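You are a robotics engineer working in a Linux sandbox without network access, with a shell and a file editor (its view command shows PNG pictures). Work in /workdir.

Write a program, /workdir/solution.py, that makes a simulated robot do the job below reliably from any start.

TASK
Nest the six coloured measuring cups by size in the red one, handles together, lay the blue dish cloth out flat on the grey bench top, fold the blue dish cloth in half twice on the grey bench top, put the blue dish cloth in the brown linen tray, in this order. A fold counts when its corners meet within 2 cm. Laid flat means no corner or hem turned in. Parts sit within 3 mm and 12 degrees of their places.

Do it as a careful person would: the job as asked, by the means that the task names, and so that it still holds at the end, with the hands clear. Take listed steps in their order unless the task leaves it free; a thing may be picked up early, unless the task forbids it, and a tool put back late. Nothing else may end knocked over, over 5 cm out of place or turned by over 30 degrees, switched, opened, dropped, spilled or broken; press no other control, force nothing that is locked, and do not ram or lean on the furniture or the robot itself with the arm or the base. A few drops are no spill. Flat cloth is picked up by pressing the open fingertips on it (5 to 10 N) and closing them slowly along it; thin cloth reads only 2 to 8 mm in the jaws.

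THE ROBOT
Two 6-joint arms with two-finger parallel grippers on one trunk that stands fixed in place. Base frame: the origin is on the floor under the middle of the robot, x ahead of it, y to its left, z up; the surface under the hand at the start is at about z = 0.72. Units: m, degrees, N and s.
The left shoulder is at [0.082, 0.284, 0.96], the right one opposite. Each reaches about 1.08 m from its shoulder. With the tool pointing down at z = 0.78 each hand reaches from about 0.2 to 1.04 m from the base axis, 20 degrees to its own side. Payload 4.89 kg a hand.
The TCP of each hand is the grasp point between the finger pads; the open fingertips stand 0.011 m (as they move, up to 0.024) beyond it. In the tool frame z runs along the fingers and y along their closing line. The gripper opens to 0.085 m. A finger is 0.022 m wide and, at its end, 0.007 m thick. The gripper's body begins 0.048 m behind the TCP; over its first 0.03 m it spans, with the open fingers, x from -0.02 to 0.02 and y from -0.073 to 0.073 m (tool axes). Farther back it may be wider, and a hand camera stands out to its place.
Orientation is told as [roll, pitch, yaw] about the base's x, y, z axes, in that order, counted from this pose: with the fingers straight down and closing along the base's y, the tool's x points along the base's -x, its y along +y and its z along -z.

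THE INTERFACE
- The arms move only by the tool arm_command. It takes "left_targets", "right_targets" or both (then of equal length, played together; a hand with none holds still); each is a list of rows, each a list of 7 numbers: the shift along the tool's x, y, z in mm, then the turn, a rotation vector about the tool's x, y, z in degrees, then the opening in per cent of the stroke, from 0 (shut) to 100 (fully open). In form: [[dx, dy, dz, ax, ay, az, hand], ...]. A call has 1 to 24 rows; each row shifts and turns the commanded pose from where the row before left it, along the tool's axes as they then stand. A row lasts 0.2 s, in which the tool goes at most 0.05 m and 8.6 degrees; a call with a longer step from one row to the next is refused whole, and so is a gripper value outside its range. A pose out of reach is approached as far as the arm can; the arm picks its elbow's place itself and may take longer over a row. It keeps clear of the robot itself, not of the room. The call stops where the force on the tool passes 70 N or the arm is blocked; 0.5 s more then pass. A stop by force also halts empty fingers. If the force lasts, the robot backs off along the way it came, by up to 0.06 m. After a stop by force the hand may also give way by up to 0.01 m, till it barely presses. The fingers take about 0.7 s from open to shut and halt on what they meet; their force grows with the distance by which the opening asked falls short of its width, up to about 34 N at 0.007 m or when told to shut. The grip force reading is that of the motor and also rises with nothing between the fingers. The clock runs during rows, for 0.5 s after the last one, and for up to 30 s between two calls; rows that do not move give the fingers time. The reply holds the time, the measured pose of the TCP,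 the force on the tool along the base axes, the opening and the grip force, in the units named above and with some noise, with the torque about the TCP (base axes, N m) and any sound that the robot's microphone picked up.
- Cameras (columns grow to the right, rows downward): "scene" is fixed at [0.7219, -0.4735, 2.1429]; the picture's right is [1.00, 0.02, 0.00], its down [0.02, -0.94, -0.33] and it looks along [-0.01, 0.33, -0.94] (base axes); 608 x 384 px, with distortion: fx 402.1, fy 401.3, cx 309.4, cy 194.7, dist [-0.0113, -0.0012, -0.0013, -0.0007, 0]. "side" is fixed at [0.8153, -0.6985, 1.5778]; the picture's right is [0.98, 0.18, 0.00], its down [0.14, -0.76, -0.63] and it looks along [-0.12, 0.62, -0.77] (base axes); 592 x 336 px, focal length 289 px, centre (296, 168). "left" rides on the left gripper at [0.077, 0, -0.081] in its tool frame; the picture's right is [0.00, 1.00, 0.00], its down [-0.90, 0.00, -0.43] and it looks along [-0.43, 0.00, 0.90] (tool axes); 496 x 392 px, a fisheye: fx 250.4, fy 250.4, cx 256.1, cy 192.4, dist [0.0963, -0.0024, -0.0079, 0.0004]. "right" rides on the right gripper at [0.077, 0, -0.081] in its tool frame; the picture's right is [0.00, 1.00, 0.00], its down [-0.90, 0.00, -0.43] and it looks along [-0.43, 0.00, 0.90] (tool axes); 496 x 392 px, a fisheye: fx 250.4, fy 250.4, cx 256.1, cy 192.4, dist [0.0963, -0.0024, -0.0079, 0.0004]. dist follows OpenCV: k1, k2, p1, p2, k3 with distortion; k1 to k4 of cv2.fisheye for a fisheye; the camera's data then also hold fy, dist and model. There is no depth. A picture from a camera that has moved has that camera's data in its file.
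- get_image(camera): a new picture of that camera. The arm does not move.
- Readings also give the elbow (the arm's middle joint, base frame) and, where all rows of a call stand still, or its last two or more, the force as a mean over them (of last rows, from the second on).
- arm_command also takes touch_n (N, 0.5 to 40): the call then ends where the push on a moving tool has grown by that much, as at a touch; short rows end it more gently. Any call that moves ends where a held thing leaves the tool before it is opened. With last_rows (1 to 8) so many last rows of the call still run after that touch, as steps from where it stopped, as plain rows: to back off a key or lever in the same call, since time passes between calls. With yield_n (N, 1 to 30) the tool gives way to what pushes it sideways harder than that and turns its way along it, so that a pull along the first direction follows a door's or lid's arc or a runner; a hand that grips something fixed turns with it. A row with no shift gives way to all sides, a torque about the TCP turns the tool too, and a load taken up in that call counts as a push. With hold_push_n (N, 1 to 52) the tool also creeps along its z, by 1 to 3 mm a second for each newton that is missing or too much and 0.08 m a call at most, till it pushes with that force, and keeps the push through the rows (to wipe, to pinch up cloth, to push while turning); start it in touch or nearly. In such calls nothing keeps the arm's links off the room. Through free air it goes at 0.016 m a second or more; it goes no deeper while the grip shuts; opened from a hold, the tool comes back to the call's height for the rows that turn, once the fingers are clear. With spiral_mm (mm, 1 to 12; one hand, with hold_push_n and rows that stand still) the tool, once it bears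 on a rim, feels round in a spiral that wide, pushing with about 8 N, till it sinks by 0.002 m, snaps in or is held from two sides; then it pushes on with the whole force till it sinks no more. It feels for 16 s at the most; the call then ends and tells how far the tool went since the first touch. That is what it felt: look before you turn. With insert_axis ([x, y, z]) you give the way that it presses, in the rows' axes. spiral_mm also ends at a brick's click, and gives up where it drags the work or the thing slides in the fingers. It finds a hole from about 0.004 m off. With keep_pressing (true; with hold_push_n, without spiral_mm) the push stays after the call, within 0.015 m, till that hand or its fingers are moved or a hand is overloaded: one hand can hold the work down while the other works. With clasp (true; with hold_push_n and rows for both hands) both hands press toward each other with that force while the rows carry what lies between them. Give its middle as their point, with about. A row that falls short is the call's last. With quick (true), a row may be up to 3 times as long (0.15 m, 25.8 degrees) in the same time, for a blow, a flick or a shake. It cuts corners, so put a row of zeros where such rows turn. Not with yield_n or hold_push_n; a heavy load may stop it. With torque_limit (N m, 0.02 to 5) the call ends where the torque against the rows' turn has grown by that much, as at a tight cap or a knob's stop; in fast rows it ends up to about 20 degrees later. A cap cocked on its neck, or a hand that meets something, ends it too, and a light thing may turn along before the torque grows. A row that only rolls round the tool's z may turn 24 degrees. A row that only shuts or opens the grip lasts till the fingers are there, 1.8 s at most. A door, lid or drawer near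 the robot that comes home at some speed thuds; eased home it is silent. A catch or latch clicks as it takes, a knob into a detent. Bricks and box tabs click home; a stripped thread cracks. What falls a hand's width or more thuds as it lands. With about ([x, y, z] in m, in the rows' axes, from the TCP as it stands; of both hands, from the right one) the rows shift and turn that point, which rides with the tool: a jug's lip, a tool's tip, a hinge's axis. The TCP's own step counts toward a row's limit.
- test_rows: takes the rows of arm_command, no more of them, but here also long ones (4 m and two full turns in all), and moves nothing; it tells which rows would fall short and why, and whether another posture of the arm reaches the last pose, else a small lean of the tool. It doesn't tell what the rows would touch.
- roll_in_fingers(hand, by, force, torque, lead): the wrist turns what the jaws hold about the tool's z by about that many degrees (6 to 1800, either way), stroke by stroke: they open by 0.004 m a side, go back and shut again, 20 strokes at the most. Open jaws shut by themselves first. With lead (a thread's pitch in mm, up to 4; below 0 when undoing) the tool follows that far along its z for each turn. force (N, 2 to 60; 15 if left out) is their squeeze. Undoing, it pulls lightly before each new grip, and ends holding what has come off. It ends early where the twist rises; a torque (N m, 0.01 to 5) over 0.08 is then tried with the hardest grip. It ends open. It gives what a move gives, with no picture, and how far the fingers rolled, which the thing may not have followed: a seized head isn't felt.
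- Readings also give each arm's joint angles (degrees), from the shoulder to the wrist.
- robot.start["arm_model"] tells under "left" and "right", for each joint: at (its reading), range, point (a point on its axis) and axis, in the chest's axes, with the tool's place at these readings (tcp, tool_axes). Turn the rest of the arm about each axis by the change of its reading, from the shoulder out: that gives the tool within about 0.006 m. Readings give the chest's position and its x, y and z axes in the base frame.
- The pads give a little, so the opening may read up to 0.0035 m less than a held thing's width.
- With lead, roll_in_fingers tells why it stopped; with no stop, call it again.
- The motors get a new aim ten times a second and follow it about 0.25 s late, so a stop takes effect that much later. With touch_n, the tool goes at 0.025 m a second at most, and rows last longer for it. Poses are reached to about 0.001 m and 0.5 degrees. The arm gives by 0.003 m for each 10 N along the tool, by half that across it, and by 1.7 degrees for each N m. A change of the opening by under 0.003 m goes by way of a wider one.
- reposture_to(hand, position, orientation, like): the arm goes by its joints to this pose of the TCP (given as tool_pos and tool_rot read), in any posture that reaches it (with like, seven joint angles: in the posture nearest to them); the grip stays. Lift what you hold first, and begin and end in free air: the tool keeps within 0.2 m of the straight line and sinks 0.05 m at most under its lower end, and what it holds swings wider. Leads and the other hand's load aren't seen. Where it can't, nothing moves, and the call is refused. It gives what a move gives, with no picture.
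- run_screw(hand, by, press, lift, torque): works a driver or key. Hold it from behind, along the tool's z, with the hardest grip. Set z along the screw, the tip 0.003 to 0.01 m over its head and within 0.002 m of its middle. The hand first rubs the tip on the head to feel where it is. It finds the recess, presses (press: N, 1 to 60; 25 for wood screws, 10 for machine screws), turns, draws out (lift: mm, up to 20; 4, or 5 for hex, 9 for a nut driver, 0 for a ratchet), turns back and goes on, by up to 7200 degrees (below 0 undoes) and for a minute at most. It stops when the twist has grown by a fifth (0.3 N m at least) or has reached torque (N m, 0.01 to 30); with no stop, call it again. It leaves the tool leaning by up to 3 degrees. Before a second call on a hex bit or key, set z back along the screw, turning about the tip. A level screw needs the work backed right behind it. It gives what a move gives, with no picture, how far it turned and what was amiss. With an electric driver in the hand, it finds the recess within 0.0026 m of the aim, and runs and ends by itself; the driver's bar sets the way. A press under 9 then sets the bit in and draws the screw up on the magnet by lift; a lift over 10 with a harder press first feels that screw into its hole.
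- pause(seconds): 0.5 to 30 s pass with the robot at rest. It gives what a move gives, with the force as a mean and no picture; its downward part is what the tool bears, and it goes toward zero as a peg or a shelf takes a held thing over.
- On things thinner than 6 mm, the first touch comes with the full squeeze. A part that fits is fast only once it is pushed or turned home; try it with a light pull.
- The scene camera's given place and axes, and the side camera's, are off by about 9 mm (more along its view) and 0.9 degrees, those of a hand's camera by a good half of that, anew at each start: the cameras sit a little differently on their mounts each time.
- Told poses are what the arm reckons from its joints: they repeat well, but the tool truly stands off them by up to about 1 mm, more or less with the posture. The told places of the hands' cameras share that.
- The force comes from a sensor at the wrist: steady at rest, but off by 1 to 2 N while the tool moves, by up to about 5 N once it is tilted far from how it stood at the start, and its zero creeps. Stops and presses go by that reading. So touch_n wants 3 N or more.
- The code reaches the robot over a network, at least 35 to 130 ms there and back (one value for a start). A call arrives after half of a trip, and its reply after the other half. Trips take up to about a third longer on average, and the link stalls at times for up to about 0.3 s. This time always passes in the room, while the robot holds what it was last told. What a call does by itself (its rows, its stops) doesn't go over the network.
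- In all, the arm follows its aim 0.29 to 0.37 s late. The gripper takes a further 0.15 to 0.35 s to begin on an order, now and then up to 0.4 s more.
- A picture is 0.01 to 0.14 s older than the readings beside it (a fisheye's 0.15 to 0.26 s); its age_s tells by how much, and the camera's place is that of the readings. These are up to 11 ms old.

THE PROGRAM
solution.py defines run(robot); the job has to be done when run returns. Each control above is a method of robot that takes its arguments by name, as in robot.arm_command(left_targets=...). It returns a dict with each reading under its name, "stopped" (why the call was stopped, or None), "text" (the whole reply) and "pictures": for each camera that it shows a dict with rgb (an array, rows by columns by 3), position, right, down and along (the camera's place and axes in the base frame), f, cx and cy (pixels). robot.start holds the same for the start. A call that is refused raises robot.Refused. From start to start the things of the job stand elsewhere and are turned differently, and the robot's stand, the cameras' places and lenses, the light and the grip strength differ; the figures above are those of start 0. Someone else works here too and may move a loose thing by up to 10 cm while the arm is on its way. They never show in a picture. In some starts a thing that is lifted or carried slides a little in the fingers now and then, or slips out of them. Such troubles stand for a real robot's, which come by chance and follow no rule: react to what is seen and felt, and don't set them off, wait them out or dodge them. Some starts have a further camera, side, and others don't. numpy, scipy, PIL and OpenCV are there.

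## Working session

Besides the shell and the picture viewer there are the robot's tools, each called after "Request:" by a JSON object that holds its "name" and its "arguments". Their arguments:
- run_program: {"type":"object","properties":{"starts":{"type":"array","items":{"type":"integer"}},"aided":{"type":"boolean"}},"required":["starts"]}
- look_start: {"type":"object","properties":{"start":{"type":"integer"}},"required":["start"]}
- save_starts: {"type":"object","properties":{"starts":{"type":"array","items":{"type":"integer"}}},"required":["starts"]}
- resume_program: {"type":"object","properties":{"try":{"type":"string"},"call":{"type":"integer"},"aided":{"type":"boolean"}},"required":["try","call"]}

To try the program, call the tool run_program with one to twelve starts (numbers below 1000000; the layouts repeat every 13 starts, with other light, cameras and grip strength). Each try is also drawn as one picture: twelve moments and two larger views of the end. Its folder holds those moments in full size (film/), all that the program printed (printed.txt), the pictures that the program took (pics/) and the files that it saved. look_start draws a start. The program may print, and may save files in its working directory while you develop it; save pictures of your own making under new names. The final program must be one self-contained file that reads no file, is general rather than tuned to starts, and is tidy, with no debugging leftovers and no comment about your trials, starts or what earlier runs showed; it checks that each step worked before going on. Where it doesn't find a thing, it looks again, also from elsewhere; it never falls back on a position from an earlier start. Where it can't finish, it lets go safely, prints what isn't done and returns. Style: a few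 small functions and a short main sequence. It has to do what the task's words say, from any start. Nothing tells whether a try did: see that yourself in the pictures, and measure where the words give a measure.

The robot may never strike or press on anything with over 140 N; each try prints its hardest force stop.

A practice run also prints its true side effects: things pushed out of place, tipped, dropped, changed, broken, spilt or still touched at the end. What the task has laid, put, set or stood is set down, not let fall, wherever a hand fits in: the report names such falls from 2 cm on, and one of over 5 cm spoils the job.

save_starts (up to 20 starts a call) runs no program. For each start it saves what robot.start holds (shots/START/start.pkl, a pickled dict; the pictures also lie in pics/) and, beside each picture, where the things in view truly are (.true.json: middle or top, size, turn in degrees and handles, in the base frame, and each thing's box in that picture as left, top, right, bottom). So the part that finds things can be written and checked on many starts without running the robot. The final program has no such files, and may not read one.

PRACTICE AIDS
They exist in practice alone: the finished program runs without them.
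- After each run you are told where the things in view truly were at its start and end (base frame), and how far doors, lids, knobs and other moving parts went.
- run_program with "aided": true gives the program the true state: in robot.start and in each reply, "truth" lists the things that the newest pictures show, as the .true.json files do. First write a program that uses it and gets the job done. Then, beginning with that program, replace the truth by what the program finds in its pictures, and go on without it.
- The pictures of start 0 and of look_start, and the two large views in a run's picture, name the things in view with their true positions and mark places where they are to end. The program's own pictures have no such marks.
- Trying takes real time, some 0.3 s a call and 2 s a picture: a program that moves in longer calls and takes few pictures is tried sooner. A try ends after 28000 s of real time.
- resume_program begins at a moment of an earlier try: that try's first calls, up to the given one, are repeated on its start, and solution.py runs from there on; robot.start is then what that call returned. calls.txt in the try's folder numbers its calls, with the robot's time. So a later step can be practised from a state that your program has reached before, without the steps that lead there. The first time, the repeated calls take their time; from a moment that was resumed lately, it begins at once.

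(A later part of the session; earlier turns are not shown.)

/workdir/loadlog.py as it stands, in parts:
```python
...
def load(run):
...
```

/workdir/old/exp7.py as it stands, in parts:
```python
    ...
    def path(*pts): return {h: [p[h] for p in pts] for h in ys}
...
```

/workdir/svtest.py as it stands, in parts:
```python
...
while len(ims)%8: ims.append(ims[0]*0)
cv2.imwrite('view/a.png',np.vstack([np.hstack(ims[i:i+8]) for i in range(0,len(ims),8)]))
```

Request:
{"name": "run_program", "arguments": {"starts": [300,301,302,303,304,305,306,307,308,309,310,311]}}

```text
start 300: the program ran to its end; ended at 626 s after 297 calls; force stops 0; side effects: none; picture: runs/068_start300/film.png
truly, at the start (base frame, m): orange nesting cup middle [0.764, 0.463, 0.75], turned 46.0 degrees; yellow nesting cup middle [0.519, 0.34, 0.76], turned -90.0 degrees; green nesting cup middle [0.827, 0.186, 0.76], turned -31.0 degrees; blue nesting cup middle [0.623, 0.336, 0.76], turned -90.0 degrees; purple nesting cup middle [0.571, 0.255, 0.76], turned 90.0 degrees; blue dish cloth middle [0.612, -0.096, 0.741], its own corners [[0.55, -0.092, 0.721], [0.564, -0.186, 0.721], [0.636, -0.17, 0.721], [0.697, 0.012, 0.721]], 22% lying open; grey bench top top [0.789, -0.04, 0.72], turned -90.0 degrees; linen tray top [0.718, -0.419, 0.725], turned -90.0 degrees; red nesting cup middle [0.675, 0.245, 0.76], turned 90.0 degrees; drying board middle [0.644, 0.295, 0.726], turned -90.0 degrees; brown linen tray middle [0.718, -0.419, 0.735], turned -90.0 degrees
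truly, at the end (base frame, m): orange nesting cup middle [0.676, 0.246, 0.764], turned 90.0 degrees; yellow nesting cup middle [0.676, 0.248, 0.768], turned 90.0 degrees; green nesting cup middle [0.676, 0.249, 0.772], turned 90.0 degrees; blue nesting cup middle [0.676, 0.251, 0.776], turned 89.0 degrees; purple nesting cup middle [0.676, 0.254, 0.78], turned 89.0 degrees; blue dish cloth middle [0.716, -0.405, 0.729], its own corners [[0.796, -0.325, 0.727], [0.79, -0.321, 0.728], [0.796, -0.326, 0.73], [0.796, -0.329, 0.726]], 25% lying open; grey bench top top [0.789, -0.04, 0.72], turned -90.0 degrees; linen tray top [0.718, -0.419, 0.725], turned -90.0 degrees; drying board middle [0.644, 0.295, 0.726], turned -90.0 degrees; brown linen tray middle [0.718, -0.419, 0.735], turned -90.0 degrees; red nesting cup middle [0.675, 0.245, 0.76], turned 90.0 degrees; door lever middle [0.339, 0.772, 1.021], turned to -0.0 degrees (shut 0.0, open 40.0)
truly, parts that move: door lever turns from 0 (shut) to 40 (open) degrees: -0 at the start, -0 to -0 on the way, -0 at the end
Once more, since the hem has rolled over in the jaws.

start 301: the program ran to its end; ended at 592 s after 249 calls; force stops 0; side effects: none; picture: runs/068_start301/film.png
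truly, at the start (base frame, m): orange nesting cup middle [0.727, 0.442, 0.76], turned -90.0 degrees; yellow nesting cup middle [0.491, 0.374, 0.76], turned -71.0 degrees; green nesting cup middle [0.808, 0.251, 0.748], turned 16.0 degrees; blue nesting cup middle [0.623, 0.436, 0.76], turned -90.0 degrees; purple nesting cup middle [0.522, 0.221, 0.748], turned -130.0 degrees; blue dish cloth middle [0.646, -0.014, 0.74], its own corners [[0.592, -0.044, 0.721], [0.643, -0.118, 0.721], [0.68, -0.081, 0.721], [0.668, 0.14, 0.721]], 23% lying open; grey bench top top [0.789, 0.06, 0.72], turned -90.0 degrees; linen tray top [0.749, -0.273, 0.725], turned -67.0 degrees; brown linen tray middle [0.749, -0.273, 0.735], turned -67.0 degrees; red nesting cup middle [0.675, 0.345, 0.76], turned 90.0 degrees; drying board middle [0.644, 0.395, 0.726], turned -90.0 degrees
truly, at the end (base frame, m): orange nesting cup middle [0.676, 0.347, 0.764], turned 90.0 degrees; yellow nesting cup middle [0.676, 0.349, 0.768], turned 90.0 degrees; green nesting cup middle [0.675, 0.35, 0.772], turned 91.0 degrees; blue nesting cup middle [0.675, 0.352, 0.776], turned 90.0 degrees; purple nesting cup middle [0.675, 0.354, 0.78], turned 90.0 degrees; blue dish cloth middle [0.749, -0.265, 0.729], its own corners [[0.789, -0.159, 0.73], [0.791, -0.159, 0.728], [0.792, -0.162, 0.726], [0.791, -0.163, 0.735]], 27% lying open; grey bench top top [0.789, 0.06, 0.72], turned -90.0 degrees; linen tray top [0.749, -0.273, 0.725], turned -67.0 degrees; red nesting cup middle [0.675, 0.345, 0.76], turned 90.0 degrees; drying board middle [0.644, 0.395, 0.726], turned -90.0 degrees; brown linen tray middle [0.749, -0.273, 0.735], turned -67.0 degrees

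start 302: the program ran to its end; ended at 771 s after 351 calls; force stops 0; side effects: none; picture: runs/068_start302/film.png
truly, at the start (base frame, m): orange nesting cup middle [0.777, 0.392, 0.76], turned -90.0 degrees; yellow nesting cup middle [0.557, 0.446, 0.76], turned 18.0 degrees; green nesting cup middle [0.87, 0.181, 0.748], turned -15.0 degrees; blue nesting cup middle [0.673, 0.386, 0.76], turned -90.0 degrees; purple nesting cup middle [0.605, 0.278, 0.76], turned 2.0 degrees; blue dish cloth middle [0.627, -0.032, 0.74], its own corners [[0.583, -0.053, 0.721], [0.633, -0.136, 0.721], [0.658, -0.094, 0.722], [0.652, 0.131, 0.723]], 24% lying open; grey bench top top [0.839, 0.01, 0.72], turned -90.0 degrees; linen tray top [0.717, -0.298, 0.725], turned -85.0 degrees; drying board middle [0.694, 0.345, 0.726], turned -90.0 degrees; red nesting cup middle [0.725, 0.295, 0.76], turned 90.0 degrees; brown linen tray middle [0.717, -0.298, 0.735], turned -85.0 degrees
truly, at the end (base frame, m): orange nesting cup middle [0.724, 0.296, 0.764], turned 91.0 degrees; yellow nesting cup middle [0.725, 0.298, 0.768], turned 90.0 degrees; green nesting cup middle [0.725, 0.299, 0.772], turned 90.0 degrees; blue nesting cup middle [0.725, 0.3, 0.776], turned 89.0 degrees; purple nesting cup middle [0.725, 0.303, 0.78], turned 90.0 degrees; blue dish cloth middle [0.716, -0.29, 0.729], its own corners [[0.79, -0.207, 0.726], [0.787, -0.21, 0.731], [0.79, -0.203, 0.729], [0.791, -0.205, 0.728]], 26% lying open; grey bench top top [0.839, 0.01, 0.72], turned -90.0 degrees; linen tray top [0.717, -0.298, 0.725], turned -85.0 degrees; drying board middle [0.694, 0.345, 0.726], turned -90.0 degrees; red nesting cup middle [0.725, 0.295, 0.76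], turned 90.0 degrees; brown linen tray middle [0.717, -0.298, 0.735], turned -85.0 degrees; door lever middle [0.389, 0.822, 1.021], turned to -0.0 degrees (shut 0.0, open 40.0)
truly, parts that move: door lever turns from 0 (shut) to 40 (open) degrees: -0 at the start, -0 to -0 on the way, -0 at the end

start 303: the program ran to its end; ended at 775 s after 335 calls; force stops 0; side effects: none; picture: runs/068_start303/film.png
truly, at the start (base frame, m): orange nesting cup middle [0.889, 0.425, 0.76], turned 139.0 degrees; yellow nesting cup middle [0.608, 0.478, 0.747], turned 95.0 degrees; green nesting cup middle [0.946, 0.225, 0.748], turned -94.0 degrees; blue nesting cup middle [0.722, 0.42, 0.76], turned 100.0 degrees; purple nesting cup middle [0.671, 0.255, 0.76], turned 90.0 degrees; blue dish cloth middle [0.816, -0.108, 0.741], its own corners [[0.771, -0.133, 0.721], [0.848, -0.199, 0.721], [0.855, -0.168, 0.724], [0.787, 0.044, 0.721]], 23% lying open; grey bench top top [0.889, -0.04, 0.72], turned -90.0 degrees; linen tray top [0.884, -0.346, 0.725], turned -101.0 degrees; drying board middle [0.744, 0.295, 0.726], turned -90.0 degrees; red nesting cup middle [0.775, 0.245, 0.76], turned 90.0 degrees
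truly, at the end (base frame, m): orange nesting cup middle [0.775, 0.246, 0.764], turned 90.0 degrees; yellow nesting cup middle [0.775, 0.249, 0.768], turned 90.0 degrees; green nesting cup middle [0.775, 0.251, 0.772], turned 90.0 degrees; blue nesting cup middle [0.775, 0.253, 0.776], turned 90.0 degrees; purple nesting cup middle [0.775, 0.255, 0.78], turned 90.0 degrees; blue dish cloth middle [0.878, -0.339, 0.729], its own corners [[0.968, -0.275, 0.729], [0.971, -0.279, 0.726], [0.939, -0.272, 0.729], [0.967, -0.273, 0.726]], 26% lying open; grey bench top top [0.889, -0.04, 0.72], turned -90.0 degrees; linen tray top [0.884, -0.348, 0.725], turned -101.0 degrees; drying board middle [0.744, 0.295, 0.726], turned -90.0 degrees; red nesting cup middle [0.775, 0.245, 0.76], turned 90.0 degrees
truly, parts that move: door lever turns from 0 (shut) to 40 (open) degrees: -0 at the start, -0 to -0 on the way, -0 at the end
Once more, since the hem has rolled over in the jaws.

start 304: the program ran to its end; ended at 961 s after 369 calls; force stops 0; side effects: none; picture: runs/068_start304/film.png
truly, at the start (base frame, m): orange nesting cup middle [0.862, 0.414, 0.76], turned 3.0 degrees; yellow nesting cup middle [0.605, 0.402, 0.76], turned -27.0 degrees; green nesting cup middle [0.915, 0.224, 0.76], turned -33.0 degrees; blue nesting cup middle [0.723, 0.336, 0.76], turned -90.0 degrees; purple nesting cup middle [0.615, 0.231, 0.76], turned 102.0 degrees; blue dish cloth middle [0.709, -0.074, 0.743], its own corners [[0.656, -0.065, 0.721], [0.662, -0.158, 0.721], [0.694, -0.155, 0.721], [0.805, 0.047, 0.721]], 23% lying open; grey bench top top [0.889, -0.04, 0.72], turned -90.0 degrees; linen tray top [0.832, -0.434, 0.725], turned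 -128.0 degrees; drying board middle [0.744, 0.295, 0.726], turned -90.0 degrees; red nesting cup middle [0.775, 0.245, 0.76], turned 90.0 degrees
truly, at the end (base frame, m): orange nesting cup middle [0.775, 0.247, 0.764], turned 90.0 degrees; yellow nesting cup middle [0.775, 0.248, 0.768], turned 90.0 degrees; green nesting cup middle [0.776, 0.249, 0.772], turned 89.0 degrees; blue nesting cup middle [0.776, 0.252, 0.776], turned 89.0 degrees; purple nesting cup middle [0.776, 0.255, 0.78], turned 89.0 degrees; blue dish cloth middle [0.827, -0.42, 0.729], its own corners [[0.815, -0.307, 0.729], [0.807, -0.308, 0.729], [0.816, -0.309, 0.739], [0.821, -0.309, 0.726]], 27% lying open; grey bench top top [0.889, -0.04, 0.72], turned -90.0 degrees; linen tray top [0.832, -0.434, 0.725], turned -128.0 degrees; drying board middle [0.744, 0.295, 0.726], turned -90.0 degrees; door lever middle [0.439, 0.772, 1.021], turned to -0.0 degrees (shut 0.0, open 40.0); red nesting cup middle [0.775, 0.245, 0.76], turned 90.0 degrees; brown linen tray middle [0.832, -0.434, 0.735], turned -128.0 degrees
truly, parts that move: door lever turns from 0 (shut) to 40 (open) degrees: -0 at the start, -0 to -0 on the way, -0 at the end
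Once more, since the hem has rolled over in the jaws.

start 305: the program ran to its end; ended at 687 s after 311 calls; force stops 0; side effects: none; picture: runs/068_start305/film.png
truly, at the start (base frame, m): orange nesting cup middle [0.682, 0.491, 0.76], turned 75.0 degrees; yellow nesting cup middle [0.459, 0.408, 0.76], turned -128.0 degrees; green nesting cup middle [0.78, 0.254, 0.76], turned 40.0 degrees; blue nesting cup middle [0.573, 0.386, 0.76], turned -90.0 degrees; purple nesting cup middle [0.506, 0.228, 0.76], turned -131.0 degrees; blue dish cloth middle [0.64, -0.016, 0.744], its own corners [[0.579, -0.019, 0.721], [0.61, -0.12, 0.721], [0.645, -0.099, 0.721], [0.682, 0.144, 0.725]], 22% lying open; grey bench top top [0.739, 0.01, 0.72], turned -90.0 degrees; linen tray top [0.591, -0.346, 0.725], turned -65.0 degrees; red nesting cup middle [0.625, 0.295, 0.76], turned 90.0 degrees; drying board middle [0.594, 0.345, 0.726], turned -90.0 degrees; brown linen tray middle [0.591, -0.346, 0.735], turned -65.0 degrees
truly, at the end (base frame, m): orange nesting cup middle [0.625, 0.297, 0.764], turned 90.0 degrees; yellow nesting cup middle [0.625, 0.299, 0.768], turned 90.0 degrees; green nesting cup middle [0.625, 0.3, 0.772], turned 90.0 degrees; blue nesting cup middle [0.625, 0.302, 0.776], turned 90.0 degrees; purple nesting cup middle [0.626, 0.306, 0.78], turned 90.0 degrees; blue dish cloth middle [0.59, -0.338, 0.728], its own corners [[0.624, -0.231, 0.728], [0.621, -0.229, 0.736], [0.626, -0.233, 0.734], [0.625, -0.234, 0.726]], 27% lying open; grey bench top top [0.739, 0.01, 0.72], turned -90.0 degrees; linen tray top [0.591, -0.346, 0.725], turned -65.0 degrees; brown linen tray middle [0.591, -0.346, 0.735],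 turned -65.0 degrees; drying board middle [0.594, 0.345, 0.726], turned -90.0 degrees; red nesting cup middle [0.625, 0.295, 0.76], turned 90.0 degrees

start 306: the program ran to its end; ended at 805 s after 350 calls; force stops 0; side effects: none; picture: runs/068_start306/film.png
truly, at the start (base frame, m): orange nesting cup middle [0.677, 0.392, 0.76], turned -90.0 degrees; yellow nesting cup middle [0.452, 0.46, 0.76], turned 100.0 degrees; green nesting cup middle [0.812, 0.194, 0.738], turned -33.0 degrees; blue nesting cup middle [0.573, 0.386, 0.76], turned -90.0 degrees; purple nesting cup middle [0.515, 0.234, 0.748], turned 96.0 degrees; blue dish cloth middle [0.659, -0.074, 0.746], its own corners [[0.61, -0.081, 0.721], [0.637, -0.179, 0.721], [0.691, -0.15, 0.721], [0.715, 0.044, 0.721]], 20% lying open; grey bench top top [0.739, 0.01, 0.72], turned -90.0 degrees; linen tray top [0.712, -0.358, 0.725], turned -105.0 degrees; red nesting cup middle [0.625, 0.295, 0.76], turned 90.0 degrees; drying board middle [0.594, 0.345, 0.726], turned -90.0 degrees; brown linen tray middle [0.712, -0.358, 0.735], turned -105.0 degrees
truly, at the end (base frame, m): orange nesting cup middle [0.625, 0.297, 0.764], turned 90.0 degrees; yellow nesting cup middle [0.625, 0.3, 0.768], turned 90.0 degrees; green nesting cup middle [0.625, 0.301, 0.772], turned 90.0 degrees; blue nesting cup middle [0.626, 0.303, 0.776], turned 90.0 degrees; purple nesting cup middle [0.626, 0.306, 0.78], turned 90.0 degrees; blue dish cloth middle [0.71, -0.346, 0.729], its own corners [[0.806, -0.291, 0.736], [0.806, -0.29, 0.726], [0.806, -0.287, 0.727], [0.804, -0.286, 0.736]], 26% lying open; grey bench top top [0.739, 0.01, 0.72], turned -90.0 degrees; linen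 tray top [0.712, -0.358, 0.725], turned -105.0 degrees; drying board middle [0.594, 0.345, 0.726], turned -90.0 degrees; red nesting cup middle [0.625, 0.295, 0.76], turned 90.0 degrees; brown linen tray middle [0.712, -0.358, 0.735], turned -105.0 degrees
truly, parts that move: door lever turns from 0 (shut) to 40 (open) degrees: -0 at the start, -0 to -0 on the way, -0 at the end

start 307: the program ran to its end; ended at 532 s after 243 calls; force stops 0; side effects: none; picture: runs/068_start307/film.png
truly, at the start (base frame, m): orange nesting cup middle [0.727, 0.342, 0.76], turned -90.0 degrees; yellow nesting cup middle [0.509, 0.376, 0.76], turned -108.0 degrees; green nesting cup middle [0.874, 0.315, 0.748], turned -17.0 degrees; blue nesting cup middle [0.623, 0.336, 0.76], turned -90.0 degrees; purple nesting cup middle [0.552, 0.186, 0.76], turned 148.0 degrees; blue dish cloth middle [0.712, -0.09, 0.744], its own corners [[0.659, -0.12, 0.721], [0.708, -0.211, 0.721], [0.734, -0.145, 0.721], [0.715, 0.06, 0.721]], 23% lying open; grey bench top top [0.789, -0.04, 0.72], turned -90.0 degrees; linen tray top [0.728, -0.39, 0.725], turned -75.0 degrees; drying board middle [0.644, 0.295, 0.726], turned -90.0 degrees; red nesting cup middle [0.675, 0.245, 0.76], turned 90.0 degrees; brown linen tray middle [0.728, -0.39, 0.735], turned -75.0 degrees
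truly, at the end (base frame, m): orange nesting cup middle [0.676, 0.247, 0.764], turned 89.0 degrees; yellow nesting cup middle [0.675, 0.248, 0.768], turned 91.0 degrees; green nesting cup middle [0.675, 0.249, 0.772], turned 90.0 degrees; blue nesting cup middle [0.675, 0.251, 0.776], turned 90.0 degrees; purple nesting cup middle [0.675, 0.253, 0.78], turned 89.0 degrees; blue dish cloth middle [0.73, -0.383, 0.729], its own corners [[0.788, -0.284, 0.73], [0.79, -0.286, 0.728], [0.789, -0.289, 0.726], [0.787, -0.29, 0.732]], 26% lying open; grey bench top top [0.789, -0.04, 0.72], turned -90.0 degrees; linen tray top [0.728, -0.39, 0.725], turned -75.0 degrees; drying board middle [0.644, 0.295, 0.726], turned -90.0 degrees; red nesting cup middle [0.675, 0.245, 0.76], turned 90.0 degrees; brown linen tray middle [0.728, -0.39, 0.735], turned -75.0 degrees; door lever middle [0.339, 0.772, 1.021], turned to -0.0 degrees (shut 0.0, open 40.0)
truly, parts that move: door lever turns from 0 (shut) to 40 (open) degrees: -0 at the start, -0 to -0 on the way, -0 at the end

start 308: the program ran to its end; ended at 493 s after 240 calls; force stops 0; side effects: none; picture: runs/068_start308/film.png
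truly, at the start (base frame, m): orange nesting cup middle [0.761, 0.472, 0.75], turned 44.0 degrees; yellow nesting cup middle [0.505, 0.433, 0.76], turned 84.0 degrees; green nesting cup middle [0.873, 0.241, 0.748], turned 22.0 degrees; blue nesting cup middle [0.623, 0.336, 0.76], turned -90.0 degrees; purple nesting cup middle [0.53, 0.255, 0.76], turned 104.0 degrees; blue dish cloth middle [0.726, -0.073, 0.745], its own corners [[0.673, -0.088, 0.721], [0.732, -0.165, 0.721], [0.756, -0.129, 0.721], [0.743, 0.065, 0.721]], 21% lying open; grey bench top top [0.789, -0.04, 0.72], turned -90.0 degrees; linen tray top [0.648, -0.357, 0.725], turned -79.0 degrees; drying board middle [0.644, 0.295, 0.726], turned -90.0 degrees; red nesting cup middle [0.675, 0.245, 0.76], turned 90.0 degrees; brown linen tray middle [0.648, -0.357, 0.735], turned -79.0 degrees
truly, at the end (base frame, m): orange nesting cup middle [0.675, 0.247, 0.764], turned 90.0 degrees; yellow nesting cup middle [0.676, 0.25, 0.768], turned 90.0 degrees; green nesting cup middle [0.675, 0.251, 0.772], turned 90.0 degrees; blue nesting cup middle [0.675, 0.254, 0.776], turned 90.0 degrees; purple nesting cup middle [0.675, 0.257, 0.78], turned 90.0 degrees; blue dish cloth middle [0.644, -0.349, 0.729], its own corners [[0.705, -0.255, 0.726], [0.702, -0.256, 0.731], [0.704, -0.252, 0.73], [0.705, -0.254, 0.728]], 26% lying open; grey bench top top [0.789, -0.04, 0.72], turned -90.0 degrees; linen tray top [0.648, -0.357, 0.725], turned -79.0 degrees; brown linen tray middle [0.648, -0.357, 0.735], turned -79.0 degrees; drying board middle [0.644, 0.295, 0.726], turned -90.0 degrees; red nesting cup middle [0.675, 0.245, 0.76], turned 90.0 degrees
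truly, parts that move: door lever turns from 0 (shut) to 40 (open) degrees: -0 at the start, -0 to -0 on the way, -0 at the end

start 309: the program ran to its end; ended at 546 s after 243 calls; force stops 0; side effects: none; picture: runs/068_start309/film.png
truly, at the start (base frame, m): orange nesting cup middle [0.85, 0.412, 0.76], turned 28.0 degrees; yellow nesting cup middle [0.583, 0.335, 0.76], turned 100.0 degrees; green nesting cup middle [0.971, 0.198, 0.745], turned 11.0 degrees; blue nesting cup middle [0.723, 0.336, 0.76], turned -90.0 degrees; purple nesting cup middle [0.683, 0.182, 0.76], turned -98.0 degrees; blue dish cloth middle [0.744, -0.044, 0.744], its own corners [[0.686, -0.055, 0.721], [0.726, -0.14, 0.721], [0.78, -0.11, 0.721], [0.755, 0.093, 0.731]], 20% lying open; grey bench top top [0.889, -0.04, 0.72], turned -90.0 degrees; linen tray top [0.796, -0.427, 0.725], turned -70.0 degrees; drying board middle [0.744, 0.295, 0.726], turned -90.0 degrees; red nesting cup middle [0.775, 0.245, 0.76], turned 90.0 degrees; door lever middle [0.439, 0.772, 1.021], turned to -0.0 degrees (shut 0.0, open 40.0)
truly, at the end (base frame, m): orange nesting cup middle [0.776, 0.247, 0.764], turned 90.0 degrees; yellow nesting cup middle [0.776, 0.25, 0.768], turned 90.0 degrees; green nesting cup middle [0.775, 0.253, 0.772], turned 90.0 degrees; blue nesting cup middle [0.775, 0.255, 0.776], turned 90.0 degrees; purple nesting cup middle [0.775, 0.259, 0.78], turned 90.0 degrees; blue dish cloth middle [0.788, -0.416, 0.729], its own corners [[0.831, -0.315, 0.738], [0.831, -0.313, 0.726], [0.83, -0.311, 0.728], [0.831, -0.311, 0.729]], 26% lying open; grey bench top top [0.889, -0.04, 0.72], turned -90.0 degrees; linen tray top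 [0.797, -0.429, 0.725], turned -70.0 degrees; drying board middle [0.744, 0.295, 0.726], turned -90.0 degrees; door lever middle [0.439, 0.772, 1.021], turned to -0.0 degrees (shut 0.0, open 40.0); brown linen tray middle [0.797, -0.429, 0.735], turned -70.0 degrees; red nesting cup middle [0.775, 0.245, 0.76], turned 90.0 degrees
truly, parts that move: door lever turns from 0 (shut) to 40 (open) degrees: -0 at the start, -0 to -0 on the way, -0 at the end

start 310: the program ran to its end; ended at 728 s after 315 calls; force stops 0; side effects: none; picture: runs/068_start310/film.png
truly, at the start (base frame, m): orange nesting cup middle [0.85, 0.443, 0.756], turned -9.0 degrees; yellow nesting cup middle [0.588, 0.375, 0.76], turned 86.0 degrees; green nesting cup middle [0.863, 0.166, 0.76], turned -91.0 degrees; blue nesting cup middle [0.716, 0.415, 0.76], turned 83.0 degrees; purple nesting cup middle [0.624, 0.184, 0.76], turned -179.0 degrees; blue dish cloth middle [0.716, -0.066, 0.742], its own corners [[0.662, -0.059, 0.721], [0.678, -0.152, 0.721], [0.703, -0.136, 0.722], [0.819, 0.02, 0.721]], 22% lying open; grey bench top top [0.889, -0.04, 0.72], turned -90.0 degrees; linen tray top [0.87, -0.423, 0.725], turned -121.0 degrees; drying board middle [0.744, 0.295, 0.726], turned -90.0 degrees; red nesting cup middle [0.775, 0.245, 0.76], turned 90.0 degrees
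truly, at the end (base frame, m): orange nesting cup middle [0.775, 0.246, 0.764], turned 90.0 degrees; yellow nesting cup middle [0.775, 0.249, 0.768], turned 89.0 degrees; green nesting cup middle [0.775, 0.25, 0.772], turned 89.0 degrees; blue nesting cup middle [0.775, 0.252, 0.776], turned 90.0 degrees; purple nesting cup middle [0.775, 0.255, 0.78], turned 90.0 degrees; blue dish cloth middle [0.871, -0.403, 0.729], its own corners [[0.852, -0.293, 0.735], [0.854, -0.292, 0.735], [0.857, -0.294, 0.73], [0.857, -0.296, 0.736]], 27% lying open; grey bench top top [0.889, -0.04, 0.72], turned -90.0 degrees; linen tray top [0.87, -0.423, 0.725], turned -121.0 degrees; drying board middle [0.744, 0.295, 0.726], turned -90.0 degrees; door lever middle [0.439, 0.772, 1.021], turned to -0.0 degrees (shut 0.0, open 40.0); red nesting cup middle [0.775, 0.245, 0.76], turned 90.0 degrees; brown linen tray middle [0.87, -0.423, 0.735], turned -121.0 degrees
truly, parts that move: door lever turns from 0 (shut) to 40 (open) degrees: -0 at the start, -0 to -0 on the way, -0 at the end
Once more, since the hem has rolled over in the jaws.

start 311: the program ran to its end; ended at 678 s after 323 calls; force stops 0; side effects: none; picture: runs/068_start311/film.png
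truly, at the start (base frame, m): orange nesting cup middle [0.727, 0.342, 0.76], turned -90.0 degrees; yellow nesting cup middle [0.491, 0.425, 0.76], turned 95.0 degrees; green nesting cup middle [0.876, 0.231, 0.738], turned -14.0 degrees; blue nesting cup middle [0.623, 0.336, 0.76], turned -90.0 degrees; purple nesting cup middle [0.511, 0.265, 0.76], turned 161.0 degrees; blue dish cloth middle [0.609, -0.072, 0.744], its own corners [[0.556, -0.075, 0.721], [0.601, -0.155, 0.721], [0.615, -0.127, 0.721], [0.649, 0.063, 0.721]], 22% lying open; grey bench top top [0.789, -0.04, 0.72], turned -90.0 degrees; linen tray top [0.727, -0.394, 0.725], turned -124.0 degrees; drying board middle [0.644, 0.295, 0.726], turned -90.0 degrees; red nesting cup middle [0.675, 0.245, 0.76], turned 90.0 degrees; brown linen tray middle [0.727, -0.394, 0.735], turned -124.0 degrees
truly, at the end (base frame, m): orange nesting cup middle [0.676, 0.246, 0.764], turned 89.0 degrees; yellow nesting cup middle [0.676, 0.248, 0.768], turned 88.0 degrees; green nesting cup middle [0.675, 0.25, 0.772], turned 89.0 degrees; blue nesting cup middle [0.675, 0.252, 0.776], turned 90.0 degrees; purple nesting cup middle [0.674, 0.253, 0.78], turned 90.0 degrees; blue dish cloth middle [0.717, -0.389, 0.728], its own corners [[0.688, -0.282, 0.727], [0.687, -0.278, 0.728], [0.695, -0.282, 0.731], [0.691, -0.281, 0.726]], 27% lying open; grey bench top top [0.789, -0.04, 0.72], turned -90.0 degrees; linen tray top [0.727, -0.394, 0.725], turned -124.0 degrees; drying board middle [0.644, 0.295, 0.726], turned -90.0 degrees; red nesting cup middle [0.675, 0.245, 0.76], turned 90.0 degrees; brown linen tray middle [0.727, -0.394, 0.735], turned -124.0 degrees; door lever middle [0.339, 0.772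, 1.021], turned to -0.0 degrees (shut 0.0, open 40.0)
truly, parts that move: door lever turns from 0 (shut) to 40 (open) degrees: -0 at the start, -0 to -0 on the way, -0 at the end
Once more, since the hem has rolled over in the jaws.
```

```bash
cd /workdir && cp solution.py /workdir/old/final_068.py && ls runs/068_start303 runs/068_start303/film && ls runs/068_start303/pics | wc -l && ls runs/068_start303/pics | tail -40 && tail -30 runs/068_start303/calls.txt | cut -c1-200; cat runs/068_start303/printed.txt
```

```text
runs/068_start303:
calls.txt
film
film.png
pics
printed.txt
solution.py

runs/068_start303/film:
00_0s.png
01_26s.png
02_66s.png
03_92s.png
04_133s.png
05_167s.png
06_249s.png
07_313s.png
08_438s.png
09_549s.png
10_723s.png
11_775s.png
160
295_left.json
295_left.png
301_left.json
301_left.png
303_right.json
303_right.png
306_left.json
306_left.png
308_right.json
308_right.png
316_left.json
316_left.png
317_right.json
317_right.png
322_left.json
322_left.png
324_right.json
324_right.png
326_right.json
326_right.png
332_right.json
332_right.png
334_right.json
334_right.png
341_right.json
341_right.png
343_right.json
343_right.png
351_right.json
351_right.png
356_right.json
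356_right.png
358_right.json
358_right.png
360_right.json
360_right.png
381_right.json
381_right.png
383_right.json
383_right.png
306 692.5 s arm_command
307 696.1 s arm_command
308 696.2 s get_image
309 699.0 s arm_command
310 699.1 s get_image
311 701.8 s arm_command
312 701.9 s get_image
313 703.7 s arm_command
314 706.1 s arm_command
315 707.5 s arm_command
316 709.3 s arm_command
317 714.9 s arm_command
318 715.9 s arm_command
319 717.3 s arm_command
320 720.3 s arm_command
321 723.5 s arm_command
322 725.2 s arm_command
323 731.0 s arm_command
324 736.8 s arm_command
325 742.3 s arm_command
326 748.0 s arm_command
327 753.6 s arm_command
328 757.2 s arm_command
329 763.0 s arm_command
330 765.5 s arm_command
331 765.8 s get_image
332 768.5 s arm_command
333 768.6 s get_image
334 770.7 s arm_command
335 774.6 s arm_command
Once more, since the hem has rolled over in the jaws.
```

View /workdir/runs/068_start303/film.png

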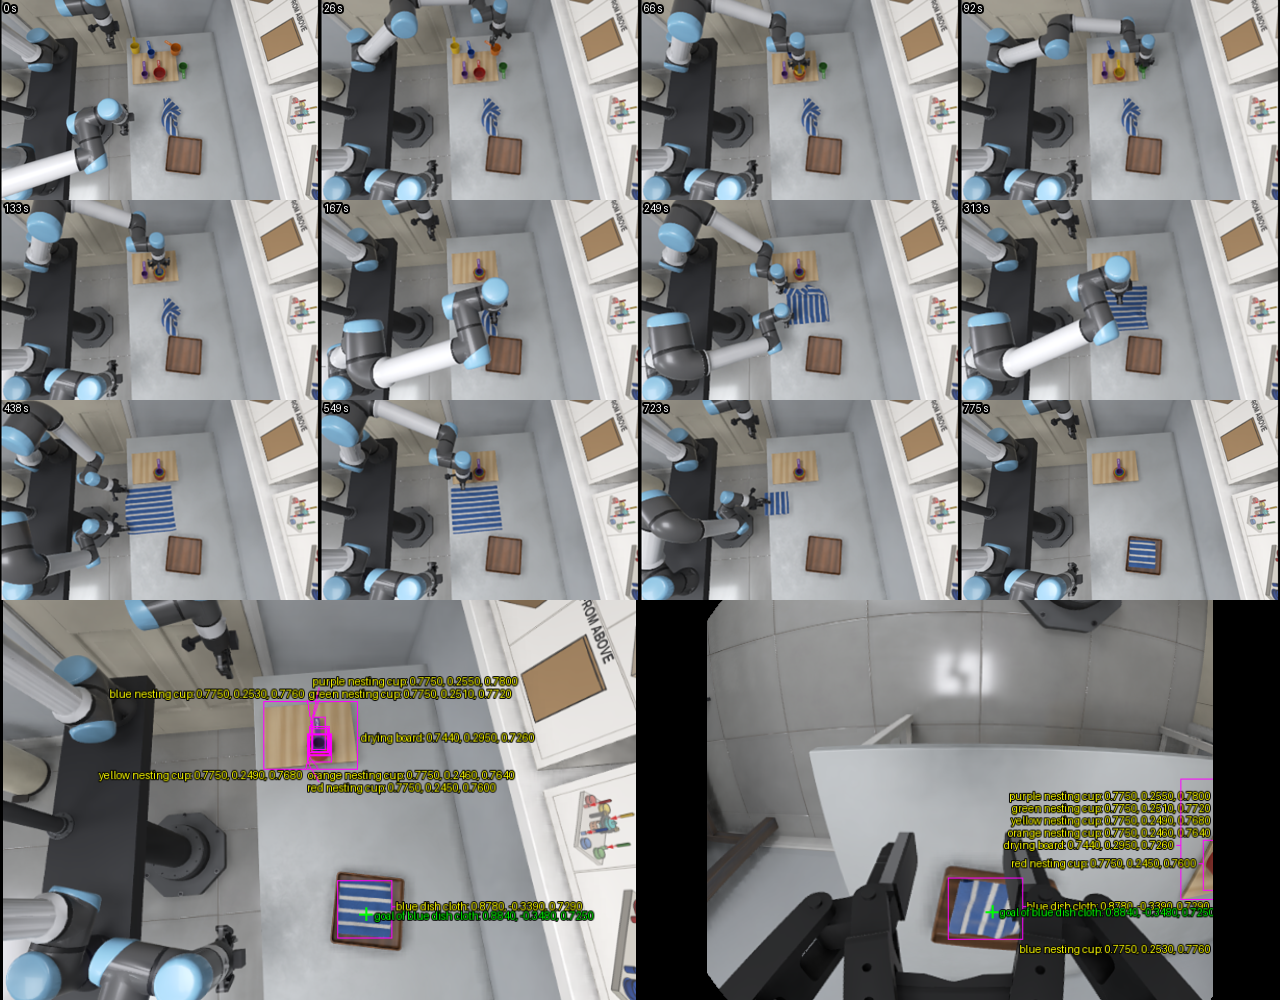

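```bash
cd /workdir && cat > pv.py <<'E'
"""pv.py SCALE COLS x0,y0,x1,y1 rundir names... (or -N = last N) -> view/a.png"""
import sys,glob,os,cv2,numpy as np
s=float(sys.argv[1]); cols=int(sys.argv[2]); x0,y0,x1,y1=map(int,sys.argv[3].split(','))
ims=[]; d=None
for a in sys.argv[4:]:
    if os.path.isdir(a): d=a; allp=sorted(glob.glob(d+'/pics/*.png')); continue
    if ':' in a:
        i,j=a.split(':'); fs=allp[int(i):(int(j) if j else None)]
    else: fs=glob.glob(d+'/pics/%03d_*.png'%int(a))
    for f in fs:
        im=cv2.imread(f)[y0:y1,x0:x1].astype(np.float32); im=np.clip(im*min(2,230/np.percentile(im,99)),0,255).astype(np.uint8)
        im=cv2.resize(im,None,fx=s,fy=s,interpolation=cv2.INTER_CUBIC)
        cv2.putText(im,d.rstrip('/')[-3:]+':'+os.path.basename(f)[:5],(2,12),0,0.45,(0,0,255),1); ims.append(im)
ims+=[np.zeros_like(ims[0])]*(-len(ims)%cols)
cv2.imwrite('view/a.png',np.vstack([np.hstack(ims[i:i+cols]) for i in range(0,len(ims),cols)]))
E
python pv.py 1.3 5 150,110,370,300 runs/068_start303 -20:
```

```text
(no output)
```

View /workdir/view/a.png

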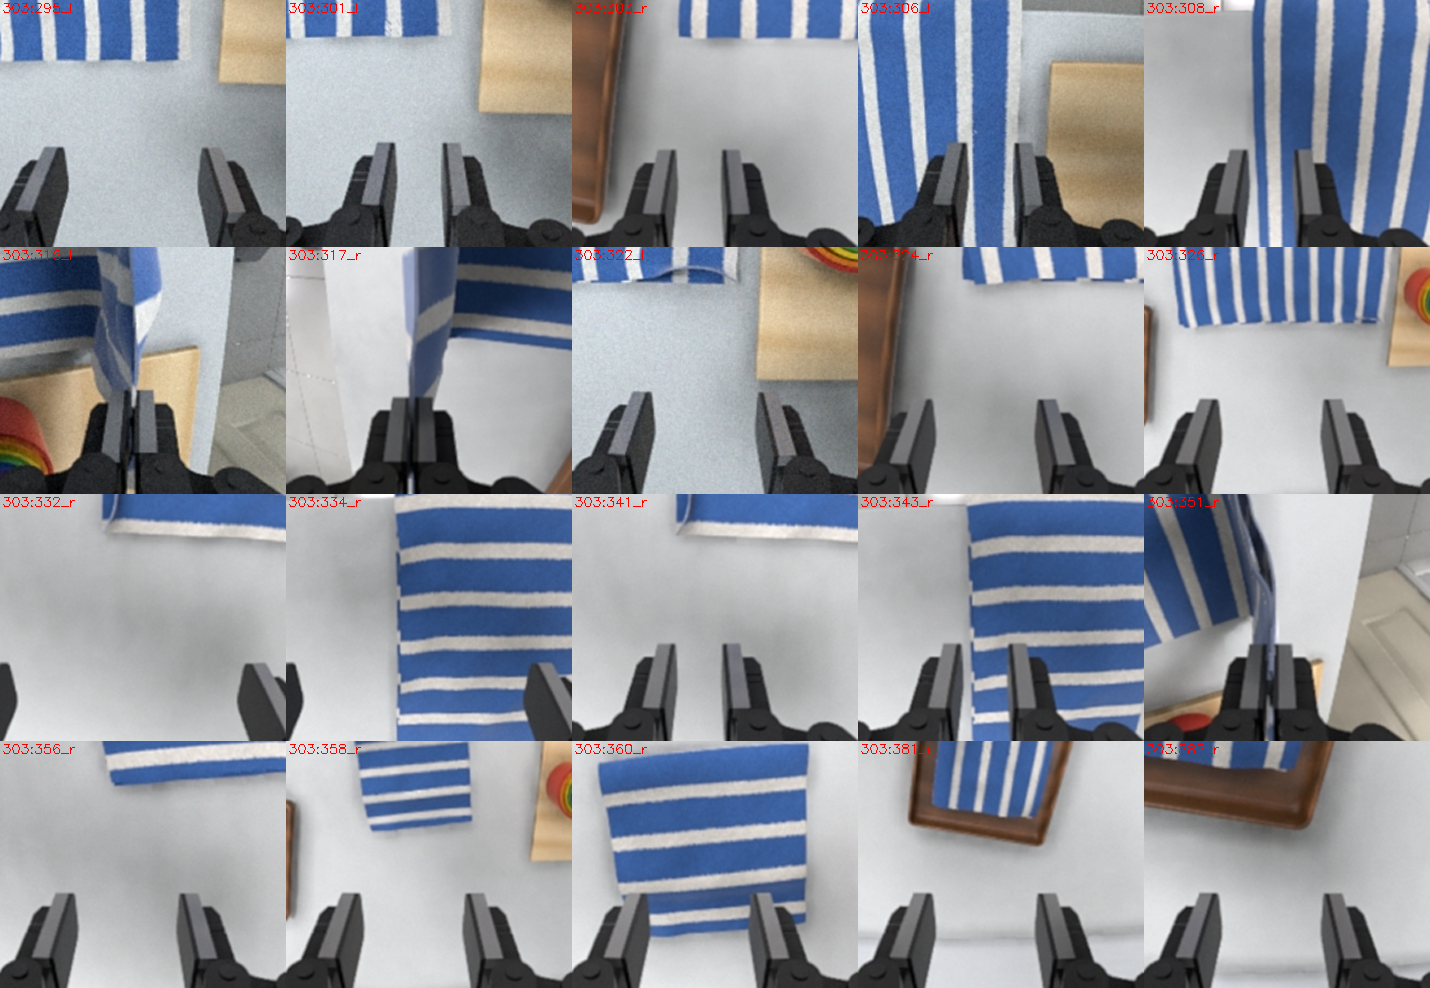

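```bash
cd /workdir && python pv.py 2.4 4 190,60,350,180 runs/068_start303 295 301 322 324 326 332 341 356 358 383 && cp view/a.png view/b.png && python pv.py 1.3 2 0,0,496,392 runs/068_start303 316 317
```

```text
(no output)
```

View /workdir/view/b.png

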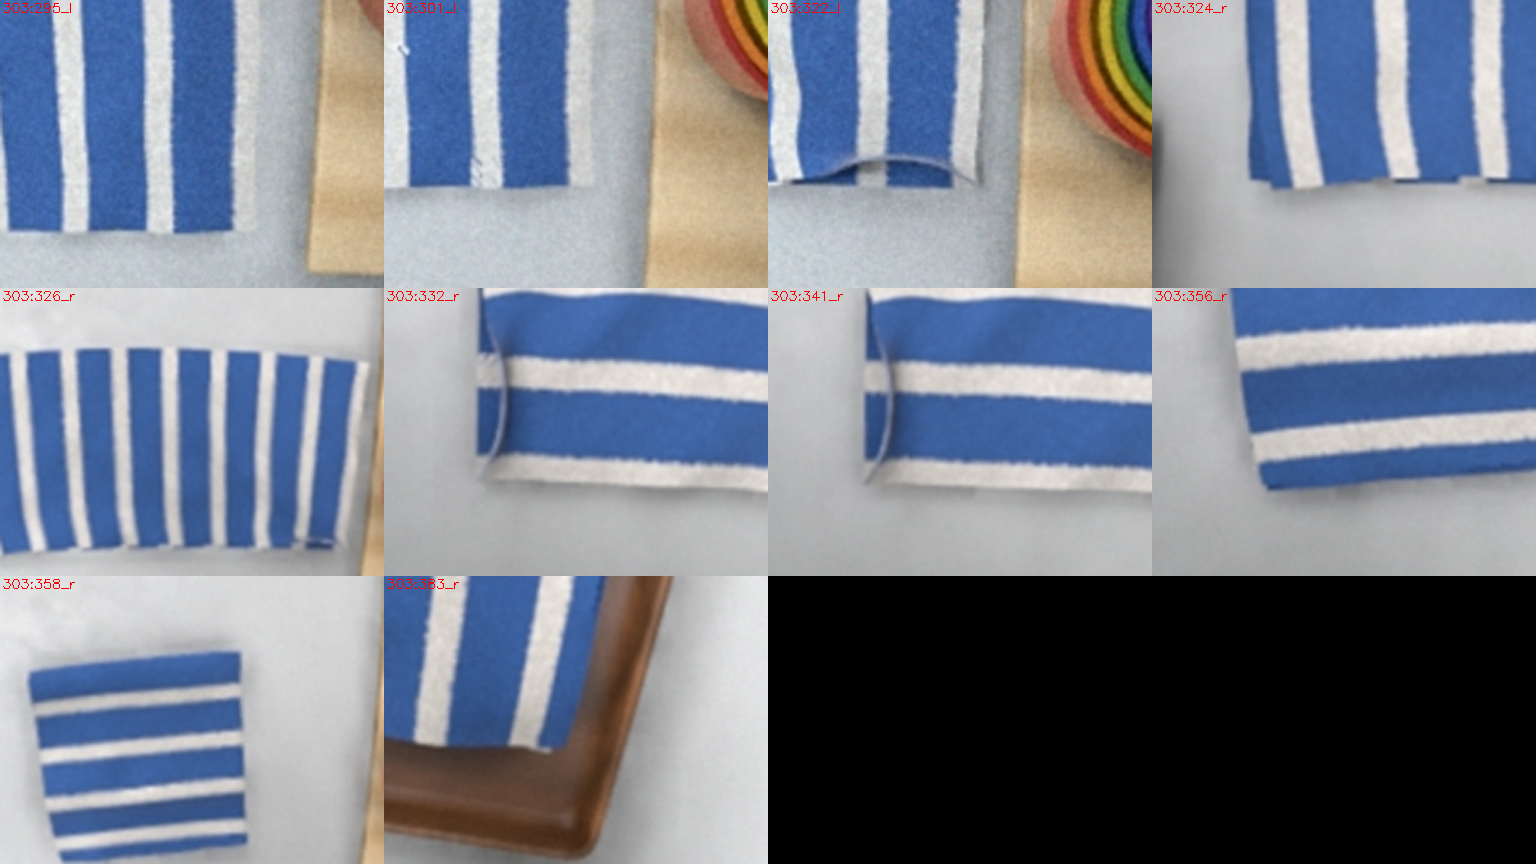

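View /workdir/view/a.png

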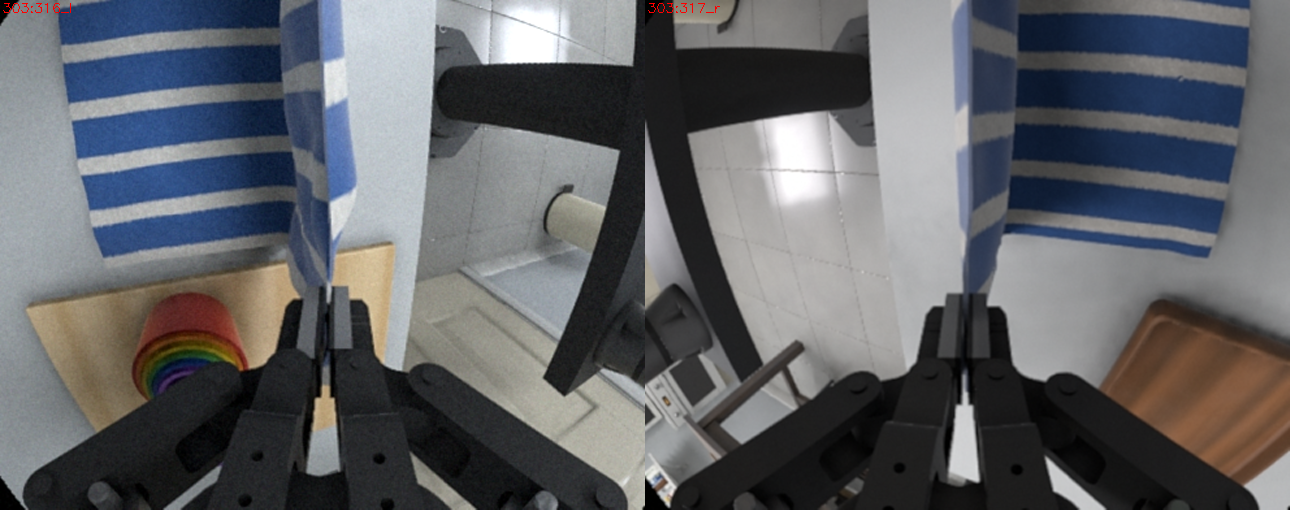

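```bash
cd /workdir && cat runs/068_start303/pics/322_left.json | head -c 900; echo; cat loadlog.py; cat > cupoff.py <<'E'
import sys,numpy as np
from loadlog import load
N=['red','orange','yellow','green','blue','purple']
out=[]
for run in sys.argv[1:]:
    try: L=load(run)
    except Exception as e: continue
    T={}
    for e in L:
        for t in e[2].get('truth',[]): T[t['name']]=t
    try: C=[T[n+' nesting cup'] for n in N]
    except KeyError: continue
    ax=[np.array(c['centre'][:2])-(0.098-0.043+0.004*i)/2*np.array([np.cos(np.radians(c['yaw'])),np.sin(np.radians(c['yaw']))]) for i,c in enumerate(C)]
    d=(np.array(ax)-ax[0])[1:]*1000
    if np.abs(d).max()>15: continue
    out.append(d); print(run[5:],np.round(d[:,0]).astype(int),np.round(d[:,1]).astype(int),'%.1f'%np.linalg.norm(d,axis=1).max())
out=np.array(out); print(out.mean(0).round(2).T,out.std(0).round(2).T,(np.linalg.norm(out,axis=2).max(1)>2.9).mean())
E
python cupoff.py runs/057_* runs/060_* runs/063_* runs/067_*
```

```text
{"position": [0.8029, 0.1351, 0.9718], "right": [-0.0031, 0.9999, -0.0118], "down": [0.9434, 0.0068, 0.3315], "along": [0.3316, -0.0101, -0.9433], "f": 250.4, "cx": 256.1, "cy": 192.4, "fy": 250.4, "dist": [0.0963, -0.0024, -0.0079, 0.0004], "model": "fisheye", "age_s": 0.182}
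import pickle
def load(run):
    out=[]
    with open((run if '/' in run else 'runs/'+run)+'/log.pkl','rb') as f:
        while True:
            try: e=pickle.load(f)
            except EOFError: return out
            if isinstance(e,list): return e
            out.append(e)
057_start231 [ 0  0 -1  0  0] [0 1 1 0 2] 2.0
057_start232 [ 0  0 -1  0  0] [-1 -1  0  0  2] 2.0
057_start233 [0 0 1 1 1] [-1 -1 -2 -2  0] 2.2
057_start234 [0 0 0 1 1] [ 0  0  0 -1  0] 1.4
057_start235 [0 0 0 0 1] [-1 -2 -1 -1  0] 2.0
057_start236 [1 0 1 0 1] [-1 -1  0  0  1] 1.4
057_start237 [0 0 0 1 1] [0 0 0 0 1] 1.4
057_start239 [-1  0  0  0  0] [ 0  0 -1 -2 -1] 2.0
057_start240 [1 1 1 1 1] [-1 -2 -1 -1 -1] 2.2
057_start241 [-1 -1  0 -1 -1] [1 2 2 1 2] 2.1
057_start242 [0 1 1 1 1] [2 1 1 0 1] 2.0
060_start243 [0 0 0 1 0] [ 0  0 -1 -2 -1] 2.1
060_start244 [ 0  0  1 -1  0] [-1 -1  0 -1  1] 1.2
060_start245 [0 0 0 0 1] [-1 -1 -1 -2 -1] 2.0
060_start246 [0 0 0 0 0] [0 1 0 0 1] 1.0
060_start247 [0 0 0 1 0] [-1 -1  0 -2  0] 2.2
060_start248 [1 2 2 3 3] [-1 -2 -3 -3 -2] 4.2
060_start249 [ 1  0 -1  0  1] [ 0 -1  0 -1 -1] 1.2
060_start250 [1 1 1 2 0] [ 0  0 -1  0  1] 1.6
060_start251 [0 0 0 0 2] [ 1  0 -1 -1  0] 2.0
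060_start252 [0 1 1 1 0] [-1 -1 -2 -3 -1] 3.2
060_start253 [-1  0  0  0  0] [-1 -1 -1 -1  0] 1.4
060_start254 [0 1 0 0 0] [ 0  0 -1 -1  0] 1.1
063_start255 [0 0 0 0 1] [-1 -1 -1 -1  0] 1.0
063_start256 [ 1  1  1 -1  0] [0 0 0 0 0] 1.3
063_start257 [0 0 1 0 0] [-1  1  0  1  0] 1.1
063_start258 [1 1 1 1 1] [1 1 1 1 2] 2.2
063_start259 [ 0 -1  0  1  0] [-1 -1 -2 -2 -1] 2.2
063_start260 [0 0 1 1 1] [1 2 2 3 3] 3.2
063_start261 [0 1 1 1 1] [-1  0  0 -1 -1] 1.4
063_start262 [0 0 1 1 1] [ 0  0 -2 -1 -1] 2.2
063_start263 [0 0 0 1 1] [-1 -1  0 -1  0] 1.4
063_start264 [1 1 1 1 0] [-1 -1 -1 -2 -2] 2.2
063_start265 [ 0 -1 -1 -1 -1] [-1  0 -1  0 -2] 2.2
063_start266 [0 0 0 0 0] [0 1 1 1 2] 2.0
067_start267 [1 1 0 1 0] [0 1 1 0 1] 1.4
067_start268 [ 0  0  0  0 -1] [-1 -2 -2 -2 -1] 2.0
067_start269 [ 0  0  0  0 -1] [ 0  0 -1 -1 -2] 2.1
067_start270 [0 1 1 1 1] [ 0  0 -1  0  1] 1.8
067_start271 [1 1 1 1 1] [ 0  0 -1 -2 -2] 2.4
067_start272 [2 2 2 1 1] [ 0  1  1 -1  0] 1.9
067_start273 [0 1 0 0 0] [2 1 1 1 1] 2.0
067_start274 [0 1 1 0 1] [ 0  0  0 -1  0] 1.1
067_start275 [-1 -1 -1 -1 -1] [ 0  0 -1 -2  0] 2.2
067_start276 [ 0  0 -1  0  0] [-1  0 -1 -1  0] 1.2
067_start277 [ 0  0 -1  1  1] [ 0  0  0 -1 -1] 1.4
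067_start278 [-1 -1  0 -1 -2] [ 0  1  0 -1  0] 1.7
[[ 0.17  0.34  0.38  0.47  0.42]
 [-0.25 -0.15 -0.4  -0.76  0.02]] [[0.58 0.61 0.72 0.76 0.82]
 [0.79 0.99 1.06 1.15 1.21]] 0.06382978723404255
```

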